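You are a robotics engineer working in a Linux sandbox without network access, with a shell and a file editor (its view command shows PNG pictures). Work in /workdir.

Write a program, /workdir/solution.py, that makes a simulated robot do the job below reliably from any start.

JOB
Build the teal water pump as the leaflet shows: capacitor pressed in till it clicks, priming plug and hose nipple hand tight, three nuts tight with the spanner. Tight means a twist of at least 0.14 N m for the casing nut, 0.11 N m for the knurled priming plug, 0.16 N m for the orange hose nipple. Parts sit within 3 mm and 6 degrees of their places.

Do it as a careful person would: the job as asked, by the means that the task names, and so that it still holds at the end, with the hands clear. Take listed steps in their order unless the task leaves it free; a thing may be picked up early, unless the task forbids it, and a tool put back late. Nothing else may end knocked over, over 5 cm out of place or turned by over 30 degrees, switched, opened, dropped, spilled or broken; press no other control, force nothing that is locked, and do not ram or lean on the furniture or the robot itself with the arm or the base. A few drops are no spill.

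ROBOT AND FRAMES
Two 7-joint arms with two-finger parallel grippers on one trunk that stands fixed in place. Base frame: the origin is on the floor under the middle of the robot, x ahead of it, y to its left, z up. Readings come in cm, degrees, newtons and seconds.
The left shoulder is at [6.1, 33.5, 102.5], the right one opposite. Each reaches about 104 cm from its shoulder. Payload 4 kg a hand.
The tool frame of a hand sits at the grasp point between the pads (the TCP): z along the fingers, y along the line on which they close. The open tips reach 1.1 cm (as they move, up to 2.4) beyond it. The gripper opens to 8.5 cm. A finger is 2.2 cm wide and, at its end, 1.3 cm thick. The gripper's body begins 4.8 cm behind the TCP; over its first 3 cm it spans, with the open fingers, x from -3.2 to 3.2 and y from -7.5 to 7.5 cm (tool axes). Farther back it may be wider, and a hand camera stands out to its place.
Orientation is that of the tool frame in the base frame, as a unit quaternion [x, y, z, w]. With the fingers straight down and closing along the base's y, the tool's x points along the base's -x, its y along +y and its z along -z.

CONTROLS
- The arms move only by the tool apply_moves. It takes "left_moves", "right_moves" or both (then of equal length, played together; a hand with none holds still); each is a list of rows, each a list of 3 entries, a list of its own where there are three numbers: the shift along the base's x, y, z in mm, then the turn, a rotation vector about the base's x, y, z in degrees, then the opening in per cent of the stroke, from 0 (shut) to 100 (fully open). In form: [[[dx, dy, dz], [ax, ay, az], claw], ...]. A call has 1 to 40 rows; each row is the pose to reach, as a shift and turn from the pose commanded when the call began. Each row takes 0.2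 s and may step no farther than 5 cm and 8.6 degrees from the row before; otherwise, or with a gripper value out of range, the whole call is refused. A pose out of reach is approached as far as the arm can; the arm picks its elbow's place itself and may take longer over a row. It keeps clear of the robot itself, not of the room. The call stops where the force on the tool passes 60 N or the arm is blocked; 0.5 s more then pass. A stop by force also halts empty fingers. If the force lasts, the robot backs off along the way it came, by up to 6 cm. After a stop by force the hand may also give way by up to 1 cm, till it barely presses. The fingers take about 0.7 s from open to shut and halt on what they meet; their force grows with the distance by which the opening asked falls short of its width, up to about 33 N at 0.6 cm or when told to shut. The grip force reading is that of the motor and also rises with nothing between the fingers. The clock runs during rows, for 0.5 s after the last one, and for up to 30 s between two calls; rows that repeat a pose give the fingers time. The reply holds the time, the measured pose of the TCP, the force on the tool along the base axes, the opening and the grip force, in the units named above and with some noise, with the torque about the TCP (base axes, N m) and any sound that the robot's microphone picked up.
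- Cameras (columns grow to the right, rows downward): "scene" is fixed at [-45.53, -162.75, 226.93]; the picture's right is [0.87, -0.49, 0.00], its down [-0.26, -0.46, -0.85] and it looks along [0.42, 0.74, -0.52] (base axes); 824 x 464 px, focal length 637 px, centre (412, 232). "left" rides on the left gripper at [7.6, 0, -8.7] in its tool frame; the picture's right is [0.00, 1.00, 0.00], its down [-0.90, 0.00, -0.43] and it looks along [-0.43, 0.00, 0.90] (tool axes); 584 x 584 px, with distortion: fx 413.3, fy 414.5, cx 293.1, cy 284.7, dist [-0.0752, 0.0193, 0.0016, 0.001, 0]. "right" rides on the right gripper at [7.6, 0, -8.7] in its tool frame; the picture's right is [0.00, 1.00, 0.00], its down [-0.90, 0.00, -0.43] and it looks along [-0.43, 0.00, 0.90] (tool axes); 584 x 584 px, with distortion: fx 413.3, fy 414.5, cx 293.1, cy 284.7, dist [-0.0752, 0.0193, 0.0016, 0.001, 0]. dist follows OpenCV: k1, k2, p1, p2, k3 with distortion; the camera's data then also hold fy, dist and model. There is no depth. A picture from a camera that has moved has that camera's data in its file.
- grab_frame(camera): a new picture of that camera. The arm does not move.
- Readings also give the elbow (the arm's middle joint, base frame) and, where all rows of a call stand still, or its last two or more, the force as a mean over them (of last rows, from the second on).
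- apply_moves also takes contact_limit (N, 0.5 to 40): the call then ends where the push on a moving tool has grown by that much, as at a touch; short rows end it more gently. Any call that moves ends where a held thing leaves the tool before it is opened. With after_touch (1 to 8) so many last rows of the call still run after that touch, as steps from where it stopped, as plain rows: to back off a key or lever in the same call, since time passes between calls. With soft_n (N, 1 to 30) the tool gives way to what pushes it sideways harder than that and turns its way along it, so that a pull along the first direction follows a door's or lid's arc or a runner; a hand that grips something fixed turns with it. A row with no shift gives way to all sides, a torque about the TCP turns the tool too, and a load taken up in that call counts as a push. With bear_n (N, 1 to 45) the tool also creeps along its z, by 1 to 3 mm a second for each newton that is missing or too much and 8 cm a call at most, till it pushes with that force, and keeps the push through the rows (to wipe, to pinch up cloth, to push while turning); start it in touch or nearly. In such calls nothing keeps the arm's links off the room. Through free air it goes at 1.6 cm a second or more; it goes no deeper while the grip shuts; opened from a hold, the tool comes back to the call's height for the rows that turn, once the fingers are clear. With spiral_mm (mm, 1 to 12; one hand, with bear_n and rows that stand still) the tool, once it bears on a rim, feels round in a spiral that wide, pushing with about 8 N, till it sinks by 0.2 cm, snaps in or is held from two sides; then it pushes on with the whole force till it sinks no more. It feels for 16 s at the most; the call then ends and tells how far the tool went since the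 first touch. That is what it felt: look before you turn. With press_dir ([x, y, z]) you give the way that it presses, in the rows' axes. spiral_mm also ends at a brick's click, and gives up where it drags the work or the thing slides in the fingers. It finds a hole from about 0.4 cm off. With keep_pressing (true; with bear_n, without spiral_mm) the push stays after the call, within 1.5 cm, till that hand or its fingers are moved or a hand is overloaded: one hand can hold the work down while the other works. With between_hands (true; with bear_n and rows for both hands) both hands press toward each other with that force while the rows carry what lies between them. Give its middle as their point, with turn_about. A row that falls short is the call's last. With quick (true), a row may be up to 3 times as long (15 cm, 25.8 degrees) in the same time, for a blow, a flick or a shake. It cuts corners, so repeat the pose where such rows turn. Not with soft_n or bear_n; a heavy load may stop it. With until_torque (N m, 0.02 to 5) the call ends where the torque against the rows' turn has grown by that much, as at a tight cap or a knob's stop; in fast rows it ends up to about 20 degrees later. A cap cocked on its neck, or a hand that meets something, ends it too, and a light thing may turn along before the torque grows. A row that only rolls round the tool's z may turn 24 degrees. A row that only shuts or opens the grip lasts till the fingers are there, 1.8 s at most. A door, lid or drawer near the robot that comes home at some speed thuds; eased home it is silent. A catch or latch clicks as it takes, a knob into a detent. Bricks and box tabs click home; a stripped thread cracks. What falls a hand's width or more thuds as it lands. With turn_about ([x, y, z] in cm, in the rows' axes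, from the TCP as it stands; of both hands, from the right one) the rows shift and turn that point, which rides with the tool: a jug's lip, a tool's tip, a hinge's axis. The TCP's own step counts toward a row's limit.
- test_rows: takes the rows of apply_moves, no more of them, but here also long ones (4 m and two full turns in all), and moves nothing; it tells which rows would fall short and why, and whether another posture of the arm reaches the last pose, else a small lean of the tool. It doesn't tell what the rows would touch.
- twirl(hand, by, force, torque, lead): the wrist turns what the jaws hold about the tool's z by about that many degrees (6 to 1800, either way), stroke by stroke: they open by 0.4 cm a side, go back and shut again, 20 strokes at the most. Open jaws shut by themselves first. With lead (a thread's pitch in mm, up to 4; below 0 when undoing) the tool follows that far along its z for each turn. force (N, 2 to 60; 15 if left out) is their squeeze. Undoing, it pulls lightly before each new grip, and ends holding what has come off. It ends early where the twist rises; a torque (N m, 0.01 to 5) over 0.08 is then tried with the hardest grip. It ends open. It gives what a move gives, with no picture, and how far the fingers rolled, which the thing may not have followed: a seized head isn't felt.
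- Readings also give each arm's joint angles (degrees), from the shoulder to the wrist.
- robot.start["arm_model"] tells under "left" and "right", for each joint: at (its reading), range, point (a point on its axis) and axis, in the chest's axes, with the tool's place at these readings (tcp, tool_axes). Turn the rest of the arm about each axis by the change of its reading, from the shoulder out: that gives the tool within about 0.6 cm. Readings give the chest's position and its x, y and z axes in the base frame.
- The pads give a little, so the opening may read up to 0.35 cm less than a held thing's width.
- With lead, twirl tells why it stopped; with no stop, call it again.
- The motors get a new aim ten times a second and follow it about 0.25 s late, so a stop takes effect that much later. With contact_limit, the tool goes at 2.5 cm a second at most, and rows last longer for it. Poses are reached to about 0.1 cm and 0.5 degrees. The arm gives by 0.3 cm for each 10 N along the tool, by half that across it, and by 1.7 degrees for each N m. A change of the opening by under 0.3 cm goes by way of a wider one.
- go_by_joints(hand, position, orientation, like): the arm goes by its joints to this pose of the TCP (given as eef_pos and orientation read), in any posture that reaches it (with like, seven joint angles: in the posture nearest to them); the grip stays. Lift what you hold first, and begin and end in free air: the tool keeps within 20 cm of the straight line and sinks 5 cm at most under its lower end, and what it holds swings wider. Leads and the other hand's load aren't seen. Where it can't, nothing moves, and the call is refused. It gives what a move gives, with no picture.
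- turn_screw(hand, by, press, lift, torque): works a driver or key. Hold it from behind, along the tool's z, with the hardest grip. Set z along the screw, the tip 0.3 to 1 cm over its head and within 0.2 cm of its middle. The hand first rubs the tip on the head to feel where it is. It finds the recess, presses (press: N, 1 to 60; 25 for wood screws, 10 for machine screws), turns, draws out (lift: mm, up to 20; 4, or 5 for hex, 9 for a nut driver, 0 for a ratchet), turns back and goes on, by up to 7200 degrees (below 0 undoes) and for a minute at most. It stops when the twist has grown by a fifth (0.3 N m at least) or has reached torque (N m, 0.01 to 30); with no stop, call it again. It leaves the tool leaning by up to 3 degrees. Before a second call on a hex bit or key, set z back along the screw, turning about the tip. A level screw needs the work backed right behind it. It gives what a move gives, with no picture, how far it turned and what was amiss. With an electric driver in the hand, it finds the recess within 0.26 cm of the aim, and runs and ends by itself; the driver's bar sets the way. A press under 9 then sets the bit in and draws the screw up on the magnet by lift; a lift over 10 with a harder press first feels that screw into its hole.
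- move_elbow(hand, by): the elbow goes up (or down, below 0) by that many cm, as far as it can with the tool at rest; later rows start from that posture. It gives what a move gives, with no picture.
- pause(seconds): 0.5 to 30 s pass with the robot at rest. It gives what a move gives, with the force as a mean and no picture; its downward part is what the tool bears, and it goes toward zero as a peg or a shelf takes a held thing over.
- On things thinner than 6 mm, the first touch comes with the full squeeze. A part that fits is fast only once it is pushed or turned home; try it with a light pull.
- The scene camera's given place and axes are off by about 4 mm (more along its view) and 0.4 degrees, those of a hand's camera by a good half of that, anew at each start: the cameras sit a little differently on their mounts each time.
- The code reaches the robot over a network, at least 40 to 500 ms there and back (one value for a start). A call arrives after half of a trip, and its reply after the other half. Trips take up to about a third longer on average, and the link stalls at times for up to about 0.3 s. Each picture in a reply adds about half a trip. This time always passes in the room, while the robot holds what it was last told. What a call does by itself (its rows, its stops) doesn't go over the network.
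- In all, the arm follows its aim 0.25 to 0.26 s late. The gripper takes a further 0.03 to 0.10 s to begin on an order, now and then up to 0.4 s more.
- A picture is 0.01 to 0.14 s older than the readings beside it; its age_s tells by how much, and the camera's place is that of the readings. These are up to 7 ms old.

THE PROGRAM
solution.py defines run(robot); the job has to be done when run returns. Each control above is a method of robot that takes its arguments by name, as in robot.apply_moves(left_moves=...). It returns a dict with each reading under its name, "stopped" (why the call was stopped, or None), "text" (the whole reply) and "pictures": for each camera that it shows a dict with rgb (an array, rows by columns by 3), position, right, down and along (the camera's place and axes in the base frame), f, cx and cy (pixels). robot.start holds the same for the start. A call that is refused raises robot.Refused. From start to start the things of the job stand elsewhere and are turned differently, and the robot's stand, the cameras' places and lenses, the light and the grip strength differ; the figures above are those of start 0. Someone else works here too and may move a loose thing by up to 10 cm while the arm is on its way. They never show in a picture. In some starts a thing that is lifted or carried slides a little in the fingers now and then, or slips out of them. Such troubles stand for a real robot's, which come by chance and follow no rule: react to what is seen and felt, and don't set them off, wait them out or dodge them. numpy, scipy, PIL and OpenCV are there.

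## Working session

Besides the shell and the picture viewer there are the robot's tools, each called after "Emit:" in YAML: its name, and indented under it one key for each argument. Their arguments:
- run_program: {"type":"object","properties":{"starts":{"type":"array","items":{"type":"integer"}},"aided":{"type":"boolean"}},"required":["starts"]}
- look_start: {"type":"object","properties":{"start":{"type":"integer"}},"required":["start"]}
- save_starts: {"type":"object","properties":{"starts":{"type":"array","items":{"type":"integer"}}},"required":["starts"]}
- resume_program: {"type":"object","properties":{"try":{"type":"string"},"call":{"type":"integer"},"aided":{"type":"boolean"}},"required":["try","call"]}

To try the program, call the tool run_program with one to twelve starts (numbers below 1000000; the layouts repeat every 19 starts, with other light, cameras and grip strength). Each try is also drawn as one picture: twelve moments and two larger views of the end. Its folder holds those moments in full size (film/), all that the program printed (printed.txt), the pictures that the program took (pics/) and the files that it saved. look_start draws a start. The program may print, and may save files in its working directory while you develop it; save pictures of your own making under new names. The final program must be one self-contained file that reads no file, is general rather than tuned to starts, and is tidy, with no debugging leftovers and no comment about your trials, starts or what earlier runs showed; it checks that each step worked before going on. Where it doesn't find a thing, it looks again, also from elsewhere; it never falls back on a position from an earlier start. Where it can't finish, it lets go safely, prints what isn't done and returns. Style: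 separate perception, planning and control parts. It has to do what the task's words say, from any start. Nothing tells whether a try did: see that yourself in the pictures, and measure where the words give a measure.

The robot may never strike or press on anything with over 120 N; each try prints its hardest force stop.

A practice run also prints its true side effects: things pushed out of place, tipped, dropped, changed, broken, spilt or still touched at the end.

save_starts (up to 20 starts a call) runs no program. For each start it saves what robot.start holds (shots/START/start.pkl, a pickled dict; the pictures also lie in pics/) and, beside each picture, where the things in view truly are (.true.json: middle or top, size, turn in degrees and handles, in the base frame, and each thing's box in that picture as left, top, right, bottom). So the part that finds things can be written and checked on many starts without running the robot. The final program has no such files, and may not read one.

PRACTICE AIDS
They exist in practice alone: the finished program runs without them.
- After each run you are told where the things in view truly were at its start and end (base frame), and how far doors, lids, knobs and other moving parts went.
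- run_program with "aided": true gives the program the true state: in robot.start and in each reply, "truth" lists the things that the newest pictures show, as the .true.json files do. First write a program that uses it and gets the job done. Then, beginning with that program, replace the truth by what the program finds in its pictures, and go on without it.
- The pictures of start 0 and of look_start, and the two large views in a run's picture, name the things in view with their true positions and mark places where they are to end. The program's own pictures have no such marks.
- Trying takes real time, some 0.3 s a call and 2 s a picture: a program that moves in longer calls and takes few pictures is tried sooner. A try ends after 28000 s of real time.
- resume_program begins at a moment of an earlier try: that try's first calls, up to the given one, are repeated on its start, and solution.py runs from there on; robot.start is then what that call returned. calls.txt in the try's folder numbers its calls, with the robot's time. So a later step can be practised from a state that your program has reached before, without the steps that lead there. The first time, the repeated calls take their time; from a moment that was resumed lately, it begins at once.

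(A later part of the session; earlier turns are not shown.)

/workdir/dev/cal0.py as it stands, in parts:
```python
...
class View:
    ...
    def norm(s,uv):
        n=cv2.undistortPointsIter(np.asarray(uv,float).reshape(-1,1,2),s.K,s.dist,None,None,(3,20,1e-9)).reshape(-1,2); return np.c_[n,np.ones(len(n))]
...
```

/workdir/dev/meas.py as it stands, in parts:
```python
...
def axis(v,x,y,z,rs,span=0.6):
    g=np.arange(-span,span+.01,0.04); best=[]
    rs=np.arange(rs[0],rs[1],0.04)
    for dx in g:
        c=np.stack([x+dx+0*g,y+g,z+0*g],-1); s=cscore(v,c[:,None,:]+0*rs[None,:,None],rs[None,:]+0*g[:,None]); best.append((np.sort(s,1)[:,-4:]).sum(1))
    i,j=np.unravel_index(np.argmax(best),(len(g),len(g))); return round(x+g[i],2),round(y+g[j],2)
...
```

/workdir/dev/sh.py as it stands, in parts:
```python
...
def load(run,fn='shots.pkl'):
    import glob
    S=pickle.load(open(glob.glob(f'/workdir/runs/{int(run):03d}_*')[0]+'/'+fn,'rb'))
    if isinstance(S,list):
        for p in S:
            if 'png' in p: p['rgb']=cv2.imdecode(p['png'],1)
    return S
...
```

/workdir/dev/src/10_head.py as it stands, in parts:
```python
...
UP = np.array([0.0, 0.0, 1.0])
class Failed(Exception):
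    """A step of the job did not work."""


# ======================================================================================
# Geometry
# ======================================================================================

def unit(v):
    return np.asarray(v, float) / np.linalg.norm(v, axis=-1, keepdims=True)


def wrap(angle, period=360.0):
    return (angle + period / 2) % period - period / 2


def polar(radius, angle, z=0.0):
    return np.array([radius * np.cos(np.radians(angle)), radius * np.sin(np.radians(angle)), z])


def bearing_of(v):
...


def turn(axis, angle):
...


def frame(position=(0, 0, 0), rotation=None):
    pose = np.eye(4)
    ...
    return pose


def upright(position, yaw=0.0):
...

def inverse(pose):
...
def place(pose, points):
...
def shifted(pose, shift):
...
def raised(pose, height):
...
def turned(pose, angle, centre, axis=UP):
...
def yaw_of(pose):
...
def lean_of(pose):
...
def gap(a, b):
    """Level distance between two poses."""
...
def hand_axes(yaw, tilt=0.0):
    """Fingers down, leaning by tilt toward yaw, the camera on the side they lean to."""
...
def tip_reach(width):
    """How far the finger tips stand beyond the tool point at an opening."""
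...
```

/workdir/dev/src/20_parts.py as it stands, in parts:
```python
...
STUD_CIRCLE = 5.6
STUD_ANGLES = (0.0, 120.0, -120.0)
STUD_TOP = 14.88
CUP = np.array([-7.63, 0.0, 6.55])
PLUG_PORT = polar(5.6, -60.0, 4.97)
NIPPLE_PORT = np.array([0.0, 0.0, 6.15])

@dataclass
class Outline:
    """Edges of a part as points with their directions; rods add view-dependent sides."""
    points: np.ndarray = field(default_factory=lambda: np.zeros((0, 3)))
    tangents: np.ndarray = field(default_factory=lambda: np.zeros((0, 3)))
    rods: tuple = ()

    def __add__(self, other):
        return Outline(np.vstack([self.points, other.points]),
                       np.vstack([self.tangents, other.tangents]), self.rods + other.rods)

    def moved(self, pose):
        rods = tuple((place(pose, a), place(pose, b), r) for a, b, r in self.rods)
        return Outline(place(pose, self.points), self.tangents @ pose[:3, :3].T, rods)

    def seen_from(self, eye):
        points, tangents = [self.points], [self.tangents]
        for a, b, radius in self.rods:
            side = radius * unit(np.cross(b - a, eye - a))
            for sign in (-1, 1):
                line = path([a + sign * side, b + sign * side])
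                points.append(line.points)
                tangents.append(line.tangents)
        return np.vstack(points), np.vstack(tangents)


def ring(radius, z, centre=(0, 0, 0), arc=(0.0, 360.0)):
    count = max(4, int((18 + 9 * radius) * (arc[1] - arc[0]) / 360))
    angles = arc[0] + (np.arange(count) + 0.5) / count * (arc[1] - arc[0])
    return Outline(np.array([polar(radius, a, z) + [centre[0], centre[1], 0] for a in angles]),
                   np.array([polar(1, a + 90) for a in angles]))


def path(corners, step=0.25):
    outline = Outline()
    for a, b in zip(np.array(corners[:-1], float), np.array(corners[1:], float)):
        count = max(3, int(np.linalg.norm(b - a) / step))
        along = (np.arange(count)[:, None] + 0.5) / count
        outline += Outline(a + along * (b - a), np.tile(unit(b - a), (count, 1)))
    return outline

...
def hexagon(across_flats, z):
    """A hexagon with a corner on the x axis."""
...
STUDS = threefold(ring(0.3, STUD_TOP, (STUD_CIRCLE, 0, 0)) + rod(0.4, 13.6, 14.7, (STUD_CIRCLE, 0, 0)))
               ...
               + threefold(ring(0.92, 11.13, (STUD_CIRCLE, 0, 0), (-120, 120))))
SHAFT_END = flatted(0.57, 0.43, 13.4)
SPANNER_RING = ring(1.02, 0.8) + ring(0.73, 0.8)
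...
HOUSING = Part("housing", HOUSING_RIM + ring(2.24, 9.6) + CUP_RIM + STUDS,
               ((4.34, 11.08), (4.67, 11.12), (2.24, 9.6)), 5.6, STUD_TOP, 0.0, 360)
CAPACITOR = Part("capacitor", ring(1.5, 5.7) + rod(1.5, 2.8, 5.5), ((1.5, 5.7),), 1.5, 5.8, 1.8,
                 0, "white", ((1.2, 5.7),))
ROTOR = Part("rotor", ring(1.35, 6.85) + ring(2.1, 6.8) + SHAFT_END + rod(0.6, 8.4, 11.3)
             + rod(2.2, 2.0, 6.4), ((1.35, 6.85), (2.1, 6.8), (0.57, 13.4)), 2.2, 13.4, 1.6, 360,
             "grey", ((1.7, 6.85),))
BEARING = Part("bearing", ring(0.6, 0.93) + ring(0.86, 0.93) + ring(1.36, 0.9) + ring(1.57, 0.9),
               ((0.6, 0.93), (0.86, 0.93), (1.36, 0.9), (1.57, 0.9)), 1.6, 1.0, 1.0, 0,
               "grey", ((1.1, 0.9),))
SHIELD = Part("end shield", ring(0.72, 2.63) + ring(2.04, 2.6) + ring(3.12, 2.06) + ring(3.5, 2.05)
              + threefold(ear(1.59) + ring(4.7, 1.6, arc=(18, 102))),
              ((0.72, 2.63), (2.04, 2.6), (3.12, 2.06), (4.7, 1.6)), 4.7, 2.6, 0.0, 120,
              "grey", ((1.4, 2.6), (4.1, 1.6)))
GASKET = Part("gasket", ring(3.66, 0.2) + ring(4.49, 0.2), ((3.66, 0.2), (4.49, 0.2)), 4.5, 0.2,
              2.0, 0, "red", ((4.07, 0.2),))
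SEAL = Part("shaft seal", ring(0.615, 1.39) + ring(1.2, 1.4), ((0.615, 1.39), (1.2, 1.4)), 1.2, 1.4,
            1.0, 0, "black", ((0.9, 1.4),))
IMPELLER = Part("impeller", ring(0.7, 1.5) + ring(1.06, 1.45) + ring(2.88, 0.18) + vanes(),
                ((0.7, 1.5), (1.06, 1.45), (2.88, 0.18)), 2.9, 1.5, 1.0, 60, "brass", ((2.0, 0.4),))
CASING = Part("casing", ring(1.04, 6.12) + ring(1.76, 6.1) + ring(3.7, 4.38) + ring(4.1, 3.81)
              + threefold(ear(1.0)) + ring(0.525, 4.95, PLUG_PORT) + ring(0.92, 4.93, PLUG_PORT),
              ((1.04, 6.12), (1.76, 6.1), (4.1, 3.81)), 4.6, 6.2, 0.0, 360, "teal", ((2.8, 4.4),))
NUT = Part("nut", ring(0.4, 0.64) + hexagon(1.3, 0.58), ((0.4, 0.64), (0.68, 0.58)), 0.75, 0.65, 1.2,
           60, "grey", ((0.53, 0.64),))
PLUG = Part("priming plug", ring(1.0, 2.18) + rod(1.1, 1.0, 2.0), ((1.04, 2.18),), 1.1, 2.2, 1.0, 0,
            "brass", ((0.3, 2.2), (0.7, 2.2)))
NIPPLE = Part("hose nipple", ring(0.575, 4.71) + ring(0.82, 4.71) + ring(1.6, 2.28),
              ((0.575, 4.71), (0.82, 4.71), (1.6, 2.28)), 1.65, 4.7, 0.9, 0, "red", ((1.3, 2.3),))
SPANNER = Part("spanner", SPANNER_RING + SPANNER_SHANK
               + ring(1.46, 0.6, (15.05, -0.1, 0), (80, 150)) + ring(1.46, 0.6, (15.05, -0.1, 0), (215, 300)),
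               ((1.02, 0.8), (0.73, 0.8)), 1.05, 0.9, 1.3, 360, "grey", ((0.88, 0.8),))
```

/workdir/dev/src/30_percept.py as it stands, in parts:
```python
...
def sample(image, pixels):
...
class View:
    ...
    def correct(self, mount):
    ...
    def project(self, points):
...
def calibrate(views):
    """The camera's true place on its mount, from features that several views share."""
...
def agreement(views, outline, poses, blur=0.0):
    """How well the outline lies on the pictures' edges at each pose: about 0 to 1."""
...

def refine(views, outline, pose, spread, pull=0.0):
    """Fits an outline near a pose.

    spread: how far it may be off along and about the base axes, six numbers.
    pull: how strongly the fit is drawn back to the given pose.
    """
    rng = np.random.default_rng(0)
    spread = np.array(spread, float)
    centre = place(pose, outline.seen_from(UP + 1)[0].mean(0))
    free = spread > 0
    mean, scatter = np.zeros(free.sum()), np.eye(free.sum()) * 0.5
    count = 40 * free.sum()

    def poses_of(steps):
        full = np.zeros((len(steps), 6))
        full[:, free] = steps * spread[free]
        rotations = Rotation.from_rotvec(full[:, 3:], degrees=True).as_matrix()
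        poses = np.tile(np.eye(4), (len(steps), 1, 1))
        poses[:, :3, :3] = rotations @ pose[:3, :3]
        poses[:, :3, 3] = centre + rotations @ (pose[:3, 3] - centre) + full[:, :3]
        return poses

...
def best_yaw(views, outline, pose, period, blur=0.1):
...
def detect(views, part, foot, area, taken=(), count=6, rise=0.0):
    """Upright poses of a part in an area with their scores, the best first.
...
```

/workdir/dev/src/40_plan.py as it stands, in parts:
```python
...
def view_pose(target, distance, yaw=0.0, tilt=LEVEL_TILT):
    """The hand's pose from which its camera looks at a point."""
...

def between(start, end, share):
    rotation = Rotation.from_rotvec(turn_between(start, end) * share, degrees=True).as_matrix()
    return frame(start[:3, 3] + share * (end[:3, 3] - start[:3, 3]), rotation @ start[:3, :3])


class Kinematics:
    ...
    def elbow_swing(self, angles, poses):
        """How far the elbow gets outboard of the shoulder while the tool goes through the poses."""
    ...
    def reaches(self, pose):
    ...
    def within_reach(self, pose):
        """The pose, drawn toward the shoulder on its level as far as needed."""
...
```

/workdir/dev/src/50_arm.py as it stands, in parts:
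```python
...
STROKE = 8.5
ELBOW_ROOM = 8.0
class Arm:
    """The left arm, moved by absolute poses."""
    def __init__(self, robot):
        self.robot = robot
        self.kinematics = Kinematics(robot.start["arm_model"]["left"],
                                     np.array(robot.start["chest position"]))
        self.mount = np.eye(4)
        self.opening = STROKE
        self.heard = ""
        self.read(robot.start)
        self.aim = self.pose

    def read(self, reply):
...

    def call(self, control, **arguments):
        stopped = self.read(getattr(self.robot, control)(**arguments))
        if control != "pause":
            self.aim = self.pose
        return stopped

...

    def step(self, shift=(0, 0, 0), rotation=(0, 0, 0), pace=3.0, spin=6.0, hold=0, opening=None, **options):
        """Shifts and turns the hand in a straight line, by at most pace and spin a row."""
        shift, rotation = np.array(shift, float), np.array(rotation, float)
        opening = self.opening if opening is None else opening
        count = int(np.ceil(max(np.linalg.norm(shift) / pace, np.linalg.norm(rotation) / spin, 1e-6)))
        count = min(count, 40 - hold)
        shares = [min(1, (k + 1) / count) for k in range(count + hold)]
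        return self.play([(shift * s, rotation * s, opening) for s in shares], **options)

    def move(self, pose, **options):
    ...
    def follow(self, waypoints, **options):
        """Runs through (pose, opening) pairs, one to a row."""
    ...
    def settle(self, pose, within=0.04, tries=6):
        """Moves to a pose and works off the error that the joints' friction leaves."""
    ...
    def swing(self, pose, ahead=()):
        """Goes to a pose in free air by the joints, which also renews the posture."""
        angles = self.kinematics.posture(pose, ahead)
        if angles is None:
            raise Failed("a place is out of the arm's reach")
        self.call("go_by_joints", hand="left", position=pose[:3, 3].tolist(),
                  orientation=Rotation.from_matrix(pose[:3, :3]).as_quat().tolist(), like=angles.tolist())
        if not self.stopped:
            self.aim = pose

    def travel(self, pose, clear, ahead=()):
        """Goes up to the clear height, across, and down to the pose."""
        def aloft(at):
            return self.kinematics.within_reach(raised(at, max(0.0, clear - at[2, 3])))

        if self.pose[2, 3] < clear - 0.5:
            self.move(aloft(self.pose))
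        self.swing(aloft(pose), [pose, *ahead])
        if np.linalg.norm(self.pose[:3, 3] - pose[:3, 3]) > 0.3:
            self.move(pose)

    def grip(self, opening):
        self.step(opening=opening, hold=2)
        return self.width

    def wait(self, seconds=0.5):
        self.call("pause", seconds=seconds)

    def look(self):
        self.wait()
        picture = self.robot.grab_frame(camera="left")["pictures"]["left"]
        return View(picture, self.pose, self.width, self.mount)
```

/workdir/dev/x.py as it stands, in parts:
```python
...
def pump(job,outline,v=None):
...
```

View /tmp/a.png

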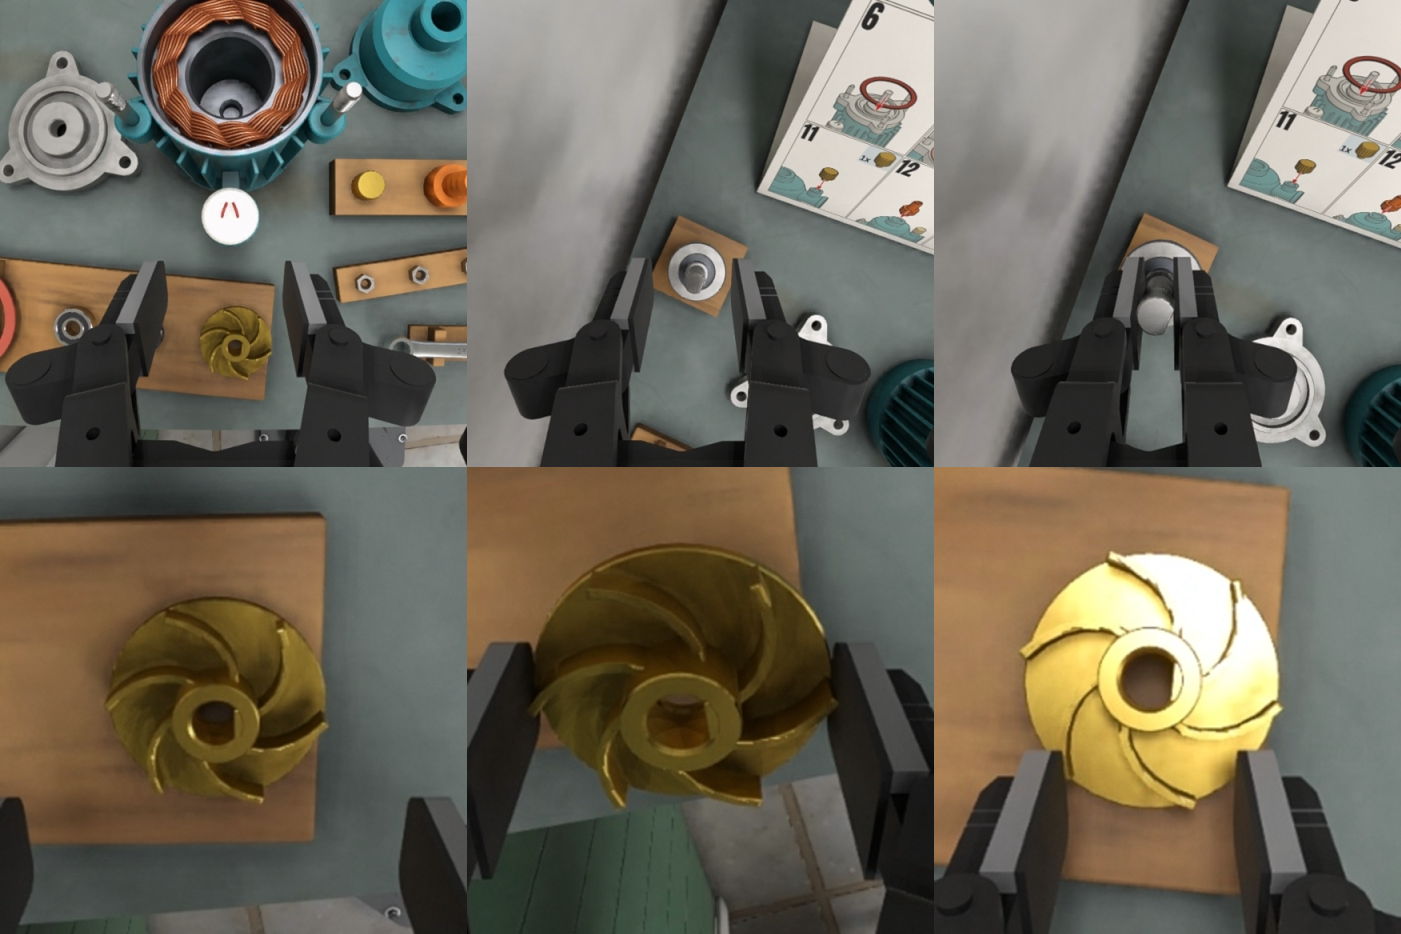

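```bash
cd /workdir; cp -r dev/src dev/src_v1
python3 - <<'E'
import re
def sub(p,a,b):
    s=open(p).read(); assert a in s,(p,a); open(p,'w').write(s.replace(a,b,1))
sub('dev/src/10_head.py','''    """A step of the job did not work."""
''','''    """A step of the job did not work."""


class Dropped(Failed):
    """The held thing has left the fingers."""
''')
sub('dev/src/20_parts.py','''        for a, b, radius in self.rods:
            side =''','''        for a, b, radius in self.rods:
            if abs(unit(b - a) @ unit(eye - a)) > 0.98:
                continue
            side =''')
sub('dev/src/20_parts.py','SHAFT_END = ','STUD_END = ring(0.3, 0.0)\nSHAFT_END = ')
sub('dev/src/30_percept.py','def refine(views, outline, pose, spread, pull=0.0):','def refine(views, outline, pose, spread, pull=0.0, axes=np.eye(3)):')
sub('dev/src/30_percept.py','how far it may be off along and about the base axes, six numbers.','how far it may be off along and about the axes, six numbers.')
sub('dev/src/30_percept.py','Rotation.from_rotvec(full[:, 3:], degrees=True)','Rotation.from_rotvec(full[:, 3:] @ axes.T, degrees=True)')
sub('dev/src/30_percept.py','(pose[:3, 3] - centre) + full[:, :3]','(pose[:3, 3] - centre) + full[:, :3] @ axes.T')
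sub('dev/src/30_percept.py','outline.seen_from(UP + 1)[0].mean(0)','outline.seen_from(UP + 99)[0].mean(0)')
E
cat >> dev/src/30_percept.py <<'E'
def around(pose, reach):
    return pose[0, 3] - reach, pose[0, 3] + reach, pose[1, 3] - reach, pose[1, 3] + reach


def in_hand(view, part, held):
    """The pose of a held part in the tool's frame, and its score; it may have slid between the pads."""
    expected, axes = view.tool @ held, view.tool[:3, :3]
    spin = 4.0 if part.period else 0.0
    pose, score = refine([view], part.outline, expected, (0.25, 0.15, 0.1, 1, 2, spin), 0.01, axes)
    slid, better = refine([view], part.outline, expected, (0.9, 0.15, 0.7, 1, 12, spin), 0.01, axes)
    if better > score + 0.06:
        pose, score = refine([view], part.outline, slid, (0.2, 0.15, 0.15, 1, 2, spin), 0.005, axes)
    return inverse(view.tool) @ pose, score


def with_flat_found(view, pose):
    """The impeller's pose turned so that its model's flat lies where its bore is filled in."""
    patch = np.array([[x, y, 1.45] for x in (-0.2, 0, 0.2) for y in (-0.54, -0.6)])
    options = [turned(pose, a, pose[:3, 3]) for a in range(0, 360, 60)]
    light = [sample(view.rgb, view.project(place(option, patch)))[:, :2].mean() for option in options]
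    edge = agreement([view], path([(-0.4, -0.48, 1.42), (0.4, -0.48, 1.42)], 0.08), options, 0.03)
    return options[int(np.argmax(light / np.max(light) + edge))]


E
python3 - <<'E'
s=open('/workdir/dev/src/40_plan.py').read()
a=s.index('@dataclass\nclass Grip'); b=s.index('def between')
new='''@dataclass
class Grip:
    """Where the fingers take a part: its width there, and the height of the tips' lowest corner."""
    width: float
    low: float
    tilt: float = 0.0
    depth: float = 0.4      # how far behind the tips the pads cross the part's axis
    spare: float = 1.6      # how much wider the fingers open to reach round it
    offset: tuple = (0, 0)  # of the fingers from the part's axis: toward the camera, and to the left
    yaw: float = 0.0        # of the hand on the part
    period: float = 0.0     # the turn after which the same grip fits again; 0 for any

    def pose(self, foot, yaw, tilt=None):
        tilt = self.tilt if tilt is None else tilt
        axes = hand_axes(yaw, tilt)
        height = self.low + self.depth * np.cos(np.radians(tilt)) + 1.1 * np.sin(np.radians(abs(tilt)))
        point = foot + turn(UP, yaw) @ [*self.offset, height]
        return frame(point - axes[:, 2] * (tip_reach(self.width) - self.depth), axes)

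    def yaws(self, pose):
        if not self.period:
            return np.arange(-90.0, 91.0, 5.0)
        return wrap(yaw_of(pose) + self.yaw + np.arange(0, 360, self.period))


@dataclass
class Seat:
    """Where a part goes, in the housing's frame."""
    part: Part
    grip: Grip
    foot: np.ndarray        # where its foot ends
    entry: float            # the height of its foot where it begins to go on
    let_go: float = 0.0     # if not 0, the height from which it is left to slide home by itself
    twist: float = 0.0      # for a screwed fitting, the torque to give it


CUP_GRIP = Grip(3.68, 3.9, 28, 0.95, 1.8)
SPANNER_GRIP = Grip(1.15, -0.3, spare=1.25, offset=(-7.6, 0), yaw=180, period=360)

CAPACITOR_SEAT = Seat(CAPACITOR, Grip(3.0, 3.1, 25, 1.1), CUP * [1, 1, 0] + UP * 4.3, CUP[2])
ROTOR_SEAT = Seat(ROTOR, Grip(1.2, 9.4, 28, 1.6, 2.0), UP * 3.0, 9.8)
BEARING_SEAT = Seat(BEARING, Grip(3.2, 0.15), UP * 11.2, SHAFT_TOP)
SHIELD_SEAT = Seat(SHIELD, Grip(4.15, 2.13), UP * 10.8, SHAFT_TOP)
GASKET_SEAT = Seat(GASKET, Grip(1.0, -0.45, spare=0.7, offset=(0, -4.0), yaw=-90, period=360),
                   UP * 12.4, 14.3, let_go=14.3)
SEAL_SEAT = Seat(SEAL, Grip(2.4, 0.3), UP * 13.4, SHAFT_TOP)
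IMPELLER_SEAT = Seat(IMPELLER, Grip(5.85, 0.08, spare=1.35, yaw=-6.5, period=60), UP * 14.8, SHAFT_TOP)
CASING_SEAT = Seat(CASING, Grip(3.5, 4.55, 22, 0.55), UP * 12.58, STUD_TOP + 0.15)
PLUG_SEAT = Seat(PLUG, Grip(2.2, 1.05), PLUG_PORT + UP * 11.8, 17.55, twist=0.17)
NIPPLE_SEAT = Seat(NIPPLE, Grip(3.3, 1.2), NIPPLE_PORT + UP * 11.78, 18.75, twist=0.23)

NUT_SEAT = 13.58
NUT_OFFSET = 0.65           # the pads stand this far outward of a nut, to clear the casing
NUT_STROKE = 60.0
NUT_LEAD = 0.125 * NUT_STROKE / 360
NUT_TWIST = 0.28
FITTING_LEAD = 0.17
FITTING_TURN = 1050.0
SPANNER_ROOM = {0.0: (-80, 112), 120.0: (-112, 112), -120.0: (-112, 80)}   # from a stud's outward line

STACKING_PLACE = upright((73.5, 30.3, 0), 0.0)
SCREWING_PLACE = upright((70.4, 36.5, 0), -64.0)
TOW_PIVOT = np.array([1.7, 0.0, 0.0])
TOW_TURN = 36.0


def choose_grasp(kinematics, grip, pose, goal=None, period=0.0):
    """The hand's yaw and lean for taking a part, so that it can also be brought to a goal."""
    foot = pose[:3, 3]
    for tilt in grip.tilt + np.array([0, 6, 12, 20]):
        options = []
        for yaw in grip.yaws(pose):
            grasp = grip.pose(foot, yaw, tilt)
            poses = [raised(grasp, 4)]
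            cost = wrap(yaw - (kinematics.heading(foot) if tilt else 0.0)) ** 2
            if goal is not None and period:
                carried = upright(goal[:3, 3], yaw_of(pose) + wrap(yaw_of(goal) - yaw_of(pose), period))
                poses.append(raised(carried @ inverse(pose) @ grasp, 3))
                cost += yaw_of(poses[1]) ** 2
            if all(kinematics.reaches(p) and abs(yaw_of(p)) < 125 for p in poses):
                options.append((cost, yaw))
        if options:
            return min(options)[1], tilt
    raise Failed("it lies out of the arm's reach")


def standoff(pose, distance):
    """A pose short of another from which the camera sees past the held part."""
    yaw = yaw_of(pose)
    back = shifted(pose, polar(-distance, yaw, 1.5))
    return turned(back, -15 if lean_of(pose) > 168 else 0, back[:3, 3], polar(1, yaw + 90))


def arc(pose, centre, start, end, rows, opening):
    """Waypoints that turn the hand about an upright axis."""
    return [(turned(pose, start + (end - start) * (k + 1) / rows, centre), opening) for k in range(rows)]


def tow_path(start, goal):
    """Poses of the pump while it is drawn by its cup like a trailer: swivel, roll, swivel."""
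    goal = upright([*goal[:2, 3], start[2, 3]], yaw_of(goal))
    first, last = place(start, TOW_PIVOT), place(goal, TOW_PIVOT)
    heading = yaw_of(start) + wrap(bearing_of(first - last) - yaw_of(start), 180)
    corners = [start, goal]
    if abs(place(inverse(start), last)[1]) > 1.6:
        corners[1:1] = [upright(pivot - turn(UP, heading) @ TOW_PIVOT, heading) for pivot in (first, last)]
    poses = []
    for a, b in zip(corners, corners[1:]):
        count = 1 + int(np.linalg.norm(place(b, CUP) - place(a, CUP)) / 0.5)
        poses += [between(a, b, (k + 1) / count) for k in range(count)]
    return list(itertools.takewhile(lambda p: abs(wrap(yaw_of(p) - yaw_of(start))) <= TOW_TURN, poses))[:37]


def stands_at(pump, goal):
    """Whether the pump stands near enough to a working place."""
    x, y = (pump - goal)[:2, 3]
    return -1.0 < x < 0.7 and abs(y) < 2.5 and abs(wrap(yaw_of(pump) - yaw_of(goal))) < 7.0


def spanner_sweep(kinematics, pump, angle):
    """The directions of the handle, first and last, between which a nut can be turned."""
    outward = yaw_of(pump) + angle
    centre = place(pump, polar(STUD_CIRCLE, angle, STUD_TOP + 1.0))
    low, high = SPANNER_ROOM[angle]
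    runs = [[]]
    for handle in outward + np.arange(high, low - 1, -2.0):
        pose = SPANNER_GRIP.pose(centre, handle + 180)
        if kinematics.reaches(pose) and abs(yaw_of(pose)) < 106:
            runs[-1].append(handle)
        elif runs[-1]:
            runs.append([])
    handles = max(runs, key=len)
    if len(handles) < 18:
        raise Failed("there is no room for the spanner")
    sweeps = [(handles[k], handles[min(k + 35, len(handles) - 1)]) for k in range(max(1, len(handles) - 35))]
    return min(sweeps, key=lambda sweep: abs(wrap(np.mean(sweep) + 180)))


'''
open('/workdir/dev/src/40_plan.py','w').write(s[:a]+new+s[b:])
s=open('/workdir/dev/src/20_parts.py').read()
s=s.replace("STUD_TOP = 14.88\n","STUD_TOP = 14.88\nSHAFT_TOP = 16.4\n"); open('/workdir/dev/src/20_parts.py','w').write(s)

p='/workdir/dev/src/50_arm.py'; s=open(p).read()
s=s.replace('''        self.heard = ""
''','''        self.heard = ""
        self.load = 0.0
''')
a=s.index('    def call('); b=s.index('    def step(')
s=s[:a]+'''    def call(self, control, goal=None, **arguments):
        """Runs a control, keeps track of the commanded pose, and notices a lost load."""
        stopped = self.read(getattr(self.robot, control)(**arguments))
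        if goal is not None and stopped and "row's line" in stopped:
            way = goal[:3, 3] - self.aim[:3, 3]
            share = (self.pose - self.aim)[:3, 3] @ way / max(way @ way, 1e-9)
            self.aim = between(self.aim, goal, np.clip(share, 0, 1))
        elif goal is not None and not stopped and np.linalg.norm((goal - self.pose)[:3, 3]) < 1.0:
            self.aim = goal
        elif control != "pause":
            self.aim = self.pose
        if self.load and (self.width < 0.6 * self.load or "left the tool" in (stopped or "")):
            self.load = 0.0
            raise Dropped("it slipped out of the fingers")
        return stopped

    def play(self, steps, **options):
        """Runs rows given as (shift, turn, opening) from the commanded pose."""
        rows = [[[float(v) for v in np.multiply(shift, 10)], [float(v) for v in rotation],
                 float(np.clip(100 * opening / STROKE, 0, 100))] for shift, rotation, opening in steps]
        poses = [frame(self.aim[:3, 3] + shift,
                       Rotation.from_rotvec(rotation, degrees=True).as_matrix() @ self.aim[:3, :3])
                 for shift, rotation, _ in steps]
        room = max(ELBOW_ROOM, self.kinematics.elbow_swing(self.angles, []) + 2)
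        if self.kinematics.elbow_swing(self.angles, poses) > room:
            raise Failed("the elbow would swing out too far")
        self.opening = steps[-1][2]
        return self.call("apply_moves", poses[-1], left_moves=rows, **options)

'''+s[b:]
s=s.replace('''        self.call("go_by_joints", hand="left", position=pose[:3, 3].tolist(),
                  orientation=Rotation.from_matrix(pose[:3, :3]).as_quat().tolist(), like=angles.tolist())
        if not self.stopped:
            self.aim = pose
''','''        if self.call("go_by_joints", pose, hand="left", position=pose[:3, 3].tolist(), like=angles.tolist(),
                     orientation=Rotation.from_matrix(pose[:3, :3]).as_quat().tolist()):
            raise Failed("the arm met something on its way")
''')
s=s.replace('''            self.move(pose)

    def grip(self, opening):
        self.step(opening=opening, hold=2)
        return self.width
''','''            self.move(pose)
        if self.stopped:
            raise Failed("the hand met something on its way")

    def lower(self, depth, force, pace=0.1):
        """Goes straight down; tells whether it touched something."""
        return self.step(-UP * depth, pace=pace, contact_limit=force)

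    def grip(self, opening):
        self.load = 0.0
        self.step(opening=opening, hold=1)
        return self.width

    def twist(self, centre):
        """The torque with which the hand turns a thing clockwise about an upright axis."""
        return float(self.torque[2] + np.cross(self.pose[:3, 3] - centre, self.force)[2] / 100)
''')
open(p,'w').write(s)
E
cat > dev/src/60_job.py <<'E'
# ======================================================================================
# The job
# ======================================================================================

BENCH_GUESS = 74.0
WORK_AREA = (46.0, 91.0, -4.0, 62.0)
LEVEL_VIEWS = ((54, 42, 36, 0, 25), (70, 44, 36, 0, 25), (68, 14, 36, 0, 25), (52, 14, 32, 0, 25))
SLANTED_VIEWS = ((66, 24, 37, -65, 15), (60, 30, 37, 0, 0), (66, 30, 37, 60, 15), (76, 32, 34, 0, 55))
LOOSE = (HOUSING, CASING, SHIELD, GASKET, IMPELLER, ROTOR, SPANNER, BEARING, NIPPLE, CAPACITOR, SEAL, PLUG)
SURE = 0.45                 # an outline's score that proves a find
LIKELY = 0.3                # the score that confirms a thing where it is expected


@dataclass
class Thing:
    """A loose part: where it was last seen lying and, while it is carried, its pose in the hand."""
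    part: Part
    pose: np.ndarray = None
    held: np.ndarray = None


class Job:
    def __init__(self, robot):
        self.arm = Arm(robot)
        self.bench = BENCH_GUESS
        self.things = [Thing(part) for part in (*LOOSE, NUT, NUT, NUT)]
        self.pump = None
        self.crown = (HOUSING, 0.0)     # the uppermost big part of the pump, and the height of its foot
        self.height = ROTOR.rest + ROTOR.height
        self.carried = None
        self.nut_yaws = {}

    # ---------------------------------------------------------------- finding things

    def thing(self, part):
        return next(thing for thing in self.things if thing.part is part)

    def clear(self, hang=2.6):
        """The height at which the tool passes over everything with so much hanging below it."""
        return self.bench + self.height + 1.5 + hang

    def sweep(self, stations):
        views = []
        for x, y, distance, yaw, tilt in stations:
            pose = view_pose(np.array([x, y, self.bench]), distance, yaw, tilt)
            self.arm.travel(self.arm.kinematics.within_reach(pose), self.clear())
            views.append(self.arm.look())
        return views

    def taken(self, thing):
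        places = [(other.pose, other.part.radius) for other in self.things
                  if other is not thing and other.pose is not None]
        return places + ([] if self.pump is None else [(self.pump, 5.0)])

    def survey(self):
        """Calibrates the camera and finds the bench and the parts on it."""
        arm = self.arm
        arm.robot.go_by_joints(hand="right", position=[37, -35, 108], orientation=[0, 1, 0, 0])
        level = self.sweep(LEVEL_VIEWS)
        arm.mount = calibrate(level + self.sweep(SLANTED_VIEWS))
        for view in level:
            view.correct(arm.mount)
        heights = []
        for thing in self.things:
            found = detect(level, thing.part, self.bench + thing.part.rest, WORK_AREA, self.taken(thing), rise=0.3)
            if found and found[0][1] > SURE:
                thing.pose = found[0][0]
                heights.append(thing.pose[2, 3] - thing.part.rest)
        if not heights:
            raise Failed("no part of the pump is to be seen")
        self.bench = float(np.median(heights))
        for thing in self.things:
            if thing.pose is not None:
                thing.pose[2, 3] = self.bench + thing.part.rest
        housing = self.thing(HOUSING)
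        if housing.pose is None:
            self.search(housing)
        self.pump = housing.pose
        self.things.remove(housing)

    def find_in(self, views, thing, area):
        """Looks for a thing on its holder and on the bare bench."""
        found = [item for rest in {thing.part.rest, 0.0}
                 for item in detect(views, thing.part, self.bench + rest, area, self.taken(thing))]
        pose, score = max(found, key=lambda item: item[1], default=(None, 0.0))
        if score > SURE:
            thing.pose = pose
        return score > SURE

    def search(self, thing):
        """Looks for a thing all over the bench, from above and then from the sides."""
        self.arm.grip(STROKE)
        for stations in (LEVEL_VIEWS, SLANTED_VIEWS):
            if self.find_in(self.sweep(stations), thing, WORK_AREA):
                return
        raise Failed(f"the {thing.part.name} is not to be found")

    def spot(self, thing):
        """Looks at a thing from close by; tells whether it still lies where it was."""
        view, was = self.arm.look(), thing.pose
        found = detect([view], thing.part, was[2, 3], around(was, 1.0), count=2)
        if found and found[0][1] > LIKELY:
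            pose = found[0][0]
            if thing.part.period:
                pose = upright(pose[:3, 3], yaw_of(was) + wrap(yaw_of(pose) - yaw_of(was), thing.part.period))
            thing.pose = pose
            return gap(pose, was) < 0.6
        if not self.find_in([view], thing, around(was, 12.0)):
            self.search(thing)
        return False

    def landmarks(self):
        part, height = self.crown
        return part.outline if part is HOUSING else STUDS + part.outline.moved(frame(UP * height))

    def sight_pump(self, view):
        """Renews the pump's pose from a picture; if it isn't where it was, finds it anew."""
        pose, score = refine([view], self.landmarks(), self.pump, (0.4, 0.4, 0, 0, 0, 3))
        if score < LIKELY:
            self.find_pump()
            raise Failed("the pump was not where it had been")
        self.pump = pose

    def find_pump(self):
        part, height = self.crown
        arm = self.arm
        for yaw, distance in ((0, 22), (-30, 28), (30, 28)):
            pose = view_pose(self.pump[:3, 3] + UP * self.height, distance, yaw)
            arm.travel(arm.kinematics.within_reach(pose), self.clear(self.hang()))
            view = arm.look()
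            found = detect([view], part, self.bench + height, around(self.pump, 13.0), count=3)
            if found and found[0][1] > LIKELY:
                options = [upright(found[0][0][:3, 3] - UP * height, yaw_of(found[0][0]) + a)
                           for a in np.arange(0, 360, part.period)]
                pose = min(options, key=lambda option: abs(wrap(yaw_of(option) - yaw_of(self.pump))))
                self.pump = refine([view], self.landmarks(), pose, (0.3, 0.3, 0, 0, 0, 2))[0]
                return
        raise Failed("the pump is not to be found")

    def overview(self):
        """A picture of the pump from straight above, between the open fingers."""
        pose = view_pose(self.pump[:3, 3] + UP * self.height, 17, yaw_of(self.pump) / 2)
        self.arm.travel(pose, self.clear())
        self.arm.grip(STROKE)
        return self.arm.look()

    # ---------------------------------------------------------------- handling

    def hang(self):
        """How far below the tool point the fingers or their load reach."""
        return max(2.6, -(self.arm.pose[:3, :3] @ self.carried.held[:3, 3])[2]) if self.carried else 2.6

    def fetch(self, thing, grip, goal=None):
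        """Takes a thing up from where it lies."""
        arm, part = self.arm, thing.part
        if thing.pose is None:
            self.search(thing)
        for _ in range(4):
            yaw, tilt = choose_grasp(arm.kinematics, grip, thing.pose, goal, part.period)
            grasp = grip.pose(thing.pose[:3, 3], yaw, tilt)
            hover = arm.kinematics.within_reach(raised(grasp, 3.5 + max(0.0, part.height - grip.low)))
            arm.travel(hover, self.clear(), [grasp])
            arm.grip(grip.width + grip.spare)
            if self.spot(thing):
                break
        else:
            raise Failed("it doesn't stay where it is seen")
        if grip.period:
            yaw = min(grip.yaws(thing.pose), key=lambda option: abs(wrap(option - yaw)))
        if not part.period:
            thing.pose = upright(thing.pose[:3, 3], yaw - grip.yaw)
        grasp = grip.pose(thing.pose[:3, 3], yaw, tilt)
        arm.move(raised(grasp, max(0.0, part.height - grip.low) + 0.8))
        if arm.stopped or arm.move(raised(grasp, 0.3), pace=0.5, contact_limit=10):
            raise Failed("the fingers met something")
        arm.settle(grasp, 0.06, 3)
        if abs(arm.grip(0.0) - grip.width) > 0.4:
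            arm.grip(grip.width + grip.spare)
            raise Failed("the fingers did not close on it")
        thing.held, self.carried, arm.load = inverse(arm.pose) @ thing.pose, thing, arm.width
        arm.step(UP * 3.0, pace=1.0)

    def check_hold(self, view):
        thing = self.carried
        held, score = in_hand(view, thing.part, thing.held)
        if score > 0.2:
            thing.held = held

    def holding(self, pose):
        """The hand's pose that gives the carried thing this pose."""
        return pose @ inverse(self.carried.held)

    def foot_height(self):
        """Of the carried thing, over the bench."""
        return (self.arm.pose @ self.carried.held)[2, 3] - self.bench

    def release(self):
        self.carried = None
        self.arm.grip(self.arm.width + 0.7)

    def withdraw(self):
        """Takes the hand straight up, off whatever it is at."""
        arm = self.arm
        rise = np.clip(self.clear(self.hang()) - arm.pose[2, 3], 0.0, 25.0)
        if rise > 0.5:
            arm.move(arm.kinematics.within_reach(raised(arm.aim, min(rise, 4.0))), pace=1.5)

    def put_back(self):
        """Sets the carried thing down where it was taken from."""
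        arm, thing = self.arm, self.carried
        arm.travel(self.holding(raised(thing.pose, 3.0)), self.clear(self.hang()))
        self.check_hold(arm.look())
        arm.settle(self.holding(raised(thing.pose, 1.2)), 0.06, 3)
        arm.lower(1.2 if thing.part is SPANNER else 1.5, 5)
        self.release()
        self.withdraw()

    def attempt(self, label, action, *arguments, tries=4):
        """Runs a step, and again after a mishap."""
        for _ in range(tries):
            try:
                return action(*arguments)
            except (Failed, self.arm.robot.Refused) as trouble:
                print(f"{label}: {trouble}")
                if isinstance(trouble, Dropped):
                    self.carried.pose, self.carried = None, None
                self.withdraw()
        raise Failed(label)

    # ---------------------------------------------------------------- moving the pump

    def tow(self, goal):
        """Draws the pump by its cup to where the hand can work on it from straight above."""
        arm = self.arm
        for _ in range(5):
            if stands_at(self.pump, goal):
                return
            if self.carried:
                self.put_back()
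            route = tow_path(self.pump, goal)
            lag = np.clip(-0.15 * (yaw_of(self.pump) + yaw_of(route[-1])), -15, 15)

            def at_cup(pump):
                return CUP_GRIP.pose(place(pump, CUP * [1, 1, 0]), yaw_of(pump) + lag)

            back = frame((0, 0, -7))
            arm.travel(at_cup(self.pump) @ back, self.clear(), [at_cup(p) for p in (self.pump, *route[::4], route[-1])])
            arm.grip(CUP_GRIP.width + CUP_GRIP.spare)
            self.sight_pump(arm.look())
            route = tow_path(self.pump, goal)
            if arm.move(at_cup(self.pump), pace=0.5, contact_limit=10):
                raise Failed("the fingers met something at the cup")
            if abs(arm.grip(0.0) - CUP_GRIP.width) < 0.4:
                arm.follow([(at_cup(pump), 0.0) for pump in route + route[-1:] * 2])
                self.pump = route[-1]
            arm.grip(CUP_GRIP.width + CUP_GRIP.spare)
            arm.move(arm.aim @ back)
            self.find_pump()
        raise Failed("the pump doesn't follow to its working place")

    # ---------------------------------------------------------------- stacking

    def bring(self, seat, yaw):
        """Carries a part over its seat; gives its pose there for a height of its foot."""
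        arm, part = self.arm, seat.part

        def above(height):
            return self.pump @ upright([*seat.foot[:2], height], yaw)

        if part.period:
            yaw += part.period * round(wrap(yaw_of(arm.pose @ self.carried.held) - yaw_of(above(0))) / part.period)
        passing = self.height + 0.8
        hover = self.holding(above(passing))
        arm.travel(standoff(hover, 5.0 + part.radius), self.clear(self.hang()),
                   [hover, self.holding(above(seat.foot[2]))])
        view = arm.look()
        self.sight_pump(view)
        self.check_hold(view)
        arm.move(self.holding(above(passing)))
        self.check_hold(arm.look())
        return above

    def set_on(self, seat, above, depth):
        """Lowers the carried part onto the pump until its foot is at a height."""
        arm = self.arm
        arm.move(self.holding(above(seat.entry + 1.0)), pace=1.5)
        arm.settle(self.holding(above(seat.entry + 0.25)), 0.05, 4)
        if seat.let_go:
            return
        if self.foot_height() > depth + 1.2:
            arm.lower(self.foot_height() - depth - 0.7, 6, 0.2)
        for force in (6, 12):
            arm.lower(self.foot_height() - depth + 0.6, force, 0.08)
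            if self.foot_height() < depth + 0.3:
                return
        arm.move(self.holding(above(self.height + 0.8)), pace=0.8)
        raise Failed("it stops short of its seat")

    def confirm(self, seat):
        """Looks whether a part sits in its place."""
        view = self.overview()
        spin = 3 if seat.part.period else 0
        expected = self.pump @ frame(seat.foot)
        if seat.part.period:
            expected = best_yaw([view], seat.part.outline, expected, min(seat.part.period, 60))
        pose, score = refine([view], seat.part.outline, expected, (0.3, 0.3, 0.5, 2, 2, spin), 0.005)
        if score < LIKELY or gap(pose, expected) > 0.3 or pose[2, 3] > expected[2, 3] + 0.4 or lean_of(pose) > 5:
            raise Failed("it is not seen in its place")
        return view

    def shaft_yaw(self):
        """The turn of the shaft's flat in the housing, seen against the black seal."""
        views = []
        for side in (3.2, -3.2):
            self.arm.travel(view_pose(place(self.pump, [0, side, SHAFT_TOP]), 14.5), self.bench + SHAFT_TOP + 2.5)
            views.append(self.arm.look())
        pose = best_yaw(views, SHAFT_END, self.pump @ frame(ROTOR_SEAT.foot), 360, 0.03)
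        pose = refine(views, SHAFT_END, pose, (0.15, 0.15, 0, 0, 0, 12))[0]
        return wrap(yaw_of(pose) - yaw_of(self.pump))

    def stack(self, seat, station):
        """Puts one part of the stack into its place."""
        arm, part = self.arm, seat.part
        thing = self.thing(part)
        self.tow(station)
        if not self.carried:
            if part is IMPELLER:
                self.key = self.shaft_yaw()
                self.find_flat(thing)
            self.fetch(thing, seat.grip, self.pump @ frame(seat.foot))
        above = self.bring(seat, self.key if part is IMPELLER else 0.0)
        arm.heard = ""
        self.set_on(seat, above, seat.foot[2])
        if part is CAPACITOR:
            self.press_home()
        self.release()
        self.height = max(self.height, seat.foot[2] + part.height)
        if part in (SHIELD, CASING):
            self.crown = (part, seat.foot[2])
        self.withdraw()
        self.sight_pump(self.confirm(seat))
        self.things.remove(thing)

    def find_flat(self, thing):
        """Looks straight down the impeller's bore for its flat."""
        for _ in range(3):
            self.arm.travel(view_pose(thing.pose[:3, 3] + UP * 1.5, 15.5), self.clear())
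            if self.spot(thing):
                thing.pose = with_flat_found(self.arm.look(), thing.pose)
                return
        raise Failed("it doesn't stay where it is seen")

    def press_home(self):
        """Presses the capacitor on until its catch is heard."""
        for force in (9, 13, 0):
            if "snap" in self.arm.heard or "click" in self.arm.heard:
                return
            if force:
                self.arm.lower(0.8, force, 0.05)
        raise Failed("no click was heard")

    # ---------------------------------------------------------------- nuts

    def stud(self, angle, height=0.0):
        return place(self.pump, polar(STUD_CIRCLE, angle, height))

    def sight_stud(self, view, angle):
        """The middle of a stud's end."""
        pose, score = refine([view], STUD_END, frame(self.stud(angle, STUD_TOP)), (0.2, 0.2, 0, 0, 0, 0), 0.02)
        return pose[:3, 3] if score > SURE else self.stud(angle, STUD_TOP)

    def start_nut(self, angle):
        """Sets a nut on a stud and runs it down with the fingers until it just bears."""
        arm, thing = self.arm, self.thing(NUT)
        self.tow(SCREWING_PLACE)
        outward = wrap(yaw_of(self.pump) + angle)
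        middle = wrap(outward, 180)
        side = 1 if abs(outward) < 90 else -1
        if not self.carried:
            self.fetch(thing, Grip(1.3, 0.1, spare=1.0, offset=(side * NUT_OFFSET, 0), period=60))
        axes = hand_axes(middle + NUT_STROKE / 2)

        def over(point):
            return frame(point - axes @ thing.held[:3, 3], axes)

        low = over(self.stud(angle, NUT_SEAT))
        arm.travel(standoff(over(self.stud(angle, self.height + 0.5)), 2.0), self.clear(),
                   [low, turned(low, -NUT_STROKE, low[:3, 3])])
        self.sight_pump(arm.look())
        arm.move(over(self.stud(angle, self.height + 0.5)))
        arm.move(over(self.stud(angle, STUD_TOP + 2.0)))
        view = arm.look()
        self.check_hold(view)
        arm.settle(over(self.sight_stud(view, angle) + UP * 0.2), 0.035, 5)
        arm.lower(1.1, 3, 0.05)
        if self.foot_height() > STUD_TOP - 0.3:
            raise Failed("it doesn't go over the stud")
        self.run_down(angle, place(arm.pose, thing.held[:3, 3]))
        self.things.remove(thing)
        self.withdraw()

    def run_down(self, angle, centre):
        """Turns the nut in the fingers down stroke by stroke, gripping it anew each time."""
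        arm = self.arm
        shut, loose = 0.9, 1.9
        top, room = raised(arm.aim, -0.05), self.foot_height() - NUT_SEAT
        self.carried, arm.load = None, 0.0

        def start(stroke):
            return raised(top, -min(stroke * NUT_LEAD, room - 0.1))

        def regrip(stroke, turned_by=NUT_STROKE):
            return ([(turned(start(stroke), -turned_by, centre), loose)]
                    + arc(start(stroke), centre, -turned_by, 0, 3, loose) + [(start(stroke), shut)])

        stroke = 0
        while stroke < 54:
            if 2 <= stroke < 26:
                rows = []
                for stroke in range(stroke, stroke + 4):
                    rows += arc(start(stroke), centre, 0, -NUT_STROKE, 3, shut) + regrip(stroke)
                if arm.follow(rows, quick=True):
                    raise Failed("the fingers met something beside the nut")
            else:
                if self.turn_until_firm(start(stroke), centre, shut):
                    if stroke < 2:
                        raise Failed("it binds on the thread")
                    self.nut_yaws[angle] = yaw_of(arm.pose)
                    arm.grip(loose)
                    return
                arm.follow(regrip(stroke), quick=True)
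            if abs(arm.width - 1.3) > 0.3:
                raise Failed("it is no longer between the fingers")
            stroke += 1
        raise Failed("it doesn't take the thread")

    def turn_until_firm(self, start, centre, opening):
        """One stroke on a nut; tells whether it has met resistance twice in a row."""
        arm = self.arm
        for _ in range(2):
            done = -wrap(yaw_of(arm.aim) - yaw_of(start))
            rows = 1 + int((NUT_STROKE - done) / 7.6)
            if not arm.follow(arc(start, centre, -done, -NUT_STROKE, rows, opening), until_torque=0.06):
                return False
            arm.grip(1.6)
            arm.grip(opening)
        return True

    def ring_on(self, angle, first, last):
        """Sets the spanner's ring round a nut; gives the nut's axis."""
        arm, thing = self.arm, self.carried

        def over(centre, height, handle):
            return self.holding(upright([*centre[:2], self.bench + height], handle))

        def handle_for(yaw):
            return first + 4 - (first + 4 - yaw) % 30

        centre, handle = self.stud(angle), handle_for(self.nut_yaws[angle])
        hover = over(centre, STUD_TOP + 0.3, handle)
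        if gap(arm.pose @ thing.held, frame(centre)) > 1.0:
            arm.travel(hover, self.clear(), [over(centre, NUT_SEAT, a) for a in (handle, last)])
        else:
            arm.move(hover, spin=8)
        for _ in range(5):
            view = arm.look()
            ring_pose, centre, nut_yaw = sight_ring(view, arm.pose @ thing.held, self.stud(angle, STUD_TOP), handle)
            thing.held = inverse(view.tool) @ ring_pose
            miss = (centre - ring_pose[:3, 3]) * [1, 1, 0]
            askew = wrap(nut_yaw - yaw_of(ring_pose), 30)
            if np.linalg.norm(miss) < 0.05 and abs(askew) < 1.5:
                break
            handle = yaw_of(ring_pose) + askew
            arm.move(shifted(turned(arm.aim, askew, ring_pose[:3, 3]), 0.8 * miss), hold=3)
        for wiggle in (0, 4, -8, 12, -16):
            arm.move(turned(arm.aim, wiggle, centre))
            arm.step(-UP * (self.foot_height() - 14.1), pace=0.2, hold=1)
            for _ in range(2):
                arm.wait()
                if pitching(arm) > 0.1:
                    break
                arm.step(-UP * 0.2, pace=0.1, hold=1)
            else:
                return centre
            arm.step(UP * (14.5 - self.foot_height()), pace=0.3)
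        raise Failed("the ring doesn't go on")

    def tighten(self, angle):
        """Turns a nut with the spanner until it holds the twist; tells how far it turned."""
        arm = self.arm
        self.tow(SCREWING_PLACE)
        if not self.carried:
            self.fetch(self.thing(SPANNER), SPANNER_GRIP)
            self.check_hold(arm.look())
        first, last = spanner_sweep(arm.kinematics, self.pump, angle)
        total = 0.0
        for _ in range(8):
            centre, tight = self.ring_on(angle, first, last), False
            while not tight and wrap(yaw_of(arm.aim @ self.carried.held) - last) > 2:
                arm.follow(arc(arm.aim, centre, 0, -3, 2, 0.0))
                total += 3
                arm.wait(0.6)
                tight = arm.twist(centre) > NUT_TWIST
            self.nut_yaws[angle] = yaw_of(arm.pose @ self.carried.held) + 3
            arm.follow(arc(arm.aim, centre, 0, 3, 1, 0.0))
            arm.step(UP * (STUD_TOP + 0.3 - self.foot_height()), pace=0.4)
            if tight:
                self.withdraw()
                return total
        raise Failed("it doesn't get tight")

    # ---------------------------------------------------------------- fittings

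    def screw_in(self, seat):
        """Sets a fitting into its port and turns it hand tight."""
        arm, thing = self.arm, self.thing(seat.part)
        self.tow(SCREWING_PLACE)
        if not self.carried:
            self.fetch(thing, seat.grip)
        self.set_on(seat, self.bring(seat, 0.0), seat.entry - 0.4)
        self.carried, arm.load = None, 0.0
        rolled = 0.0
        for _ in range(4):
            arm.call("twirl", hand="left", by=1440, force=15, torque=seat.twist, lead=10 * FITTING_LEAD)
            arm.opening = arm.width
            if "rose to the torque" in arm.reply["text"]:
                break
        else:
            raise Failed("it doesn't get tight")
        self.height = max(self.height, seat.foot[2] + seat.part.height)
        self.withdraw()
        self.sight_pump(self.confirm(seat))
        self.things.remove(thing)

    # ---------------------------------------------------------------- the whole

    def steps(self):
        yield "finding the parts", self.survey
        for seat in (CAPACITOR_SEAT, ROTOR_SEAT, BEARING_SEAT, SHIELD_SEAT, GASKET_SEAT, SEAL_SEAT, IMPELLER_SEAT):
            yield f"fitting the {seat.part.name}", self.stack, seat, STACKING_PLACE
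        yield "fitting the casing", self.stack, CASING_SEAT, SCREWING_PLACE
        for number, angle in enumerate(STUD_ANGLES, 1):
            yield f"running down nut {number}", self.start_nut, angle
        for again in ("", " again"):
            for number, angle in enumerate(STUD_ANGLES, 1):
                yield f"tightening nut {number}{again}", self.tighten, angle
        yield "putting the spanner back", self.put_back
        for seat in (PLUG_SEAT, NIPPLE_SEAT):
            yield f"screwing in the {seat.part.name}", self.screw_in, seat


def pitching(arm):
    return float(-arm.torque @ arm.pose[:3, 1])


def sight_ring(view, ring_pose, stud, handle):
    ring_pose = refine([view], SPANNER_RING, ring_pose, (0.15, 0.15, 0.1, 0, 0, 0), 0.01)[0]
    end, score = refine([view], STUD_END, frame(stud), (0.25, 0.25, 0, 0, 0, 0))
    nut = upright(end[:3, 3] - UP * (STUD_TOP - NUT_SEAT), handle)
    nut = best_yaw([view], hexagon(1.3, 0.58), nut, 60, 0.0)
    return ring_pose, end[:3, 3], yaw_of(nut)
E
```

```text
(no output)
```

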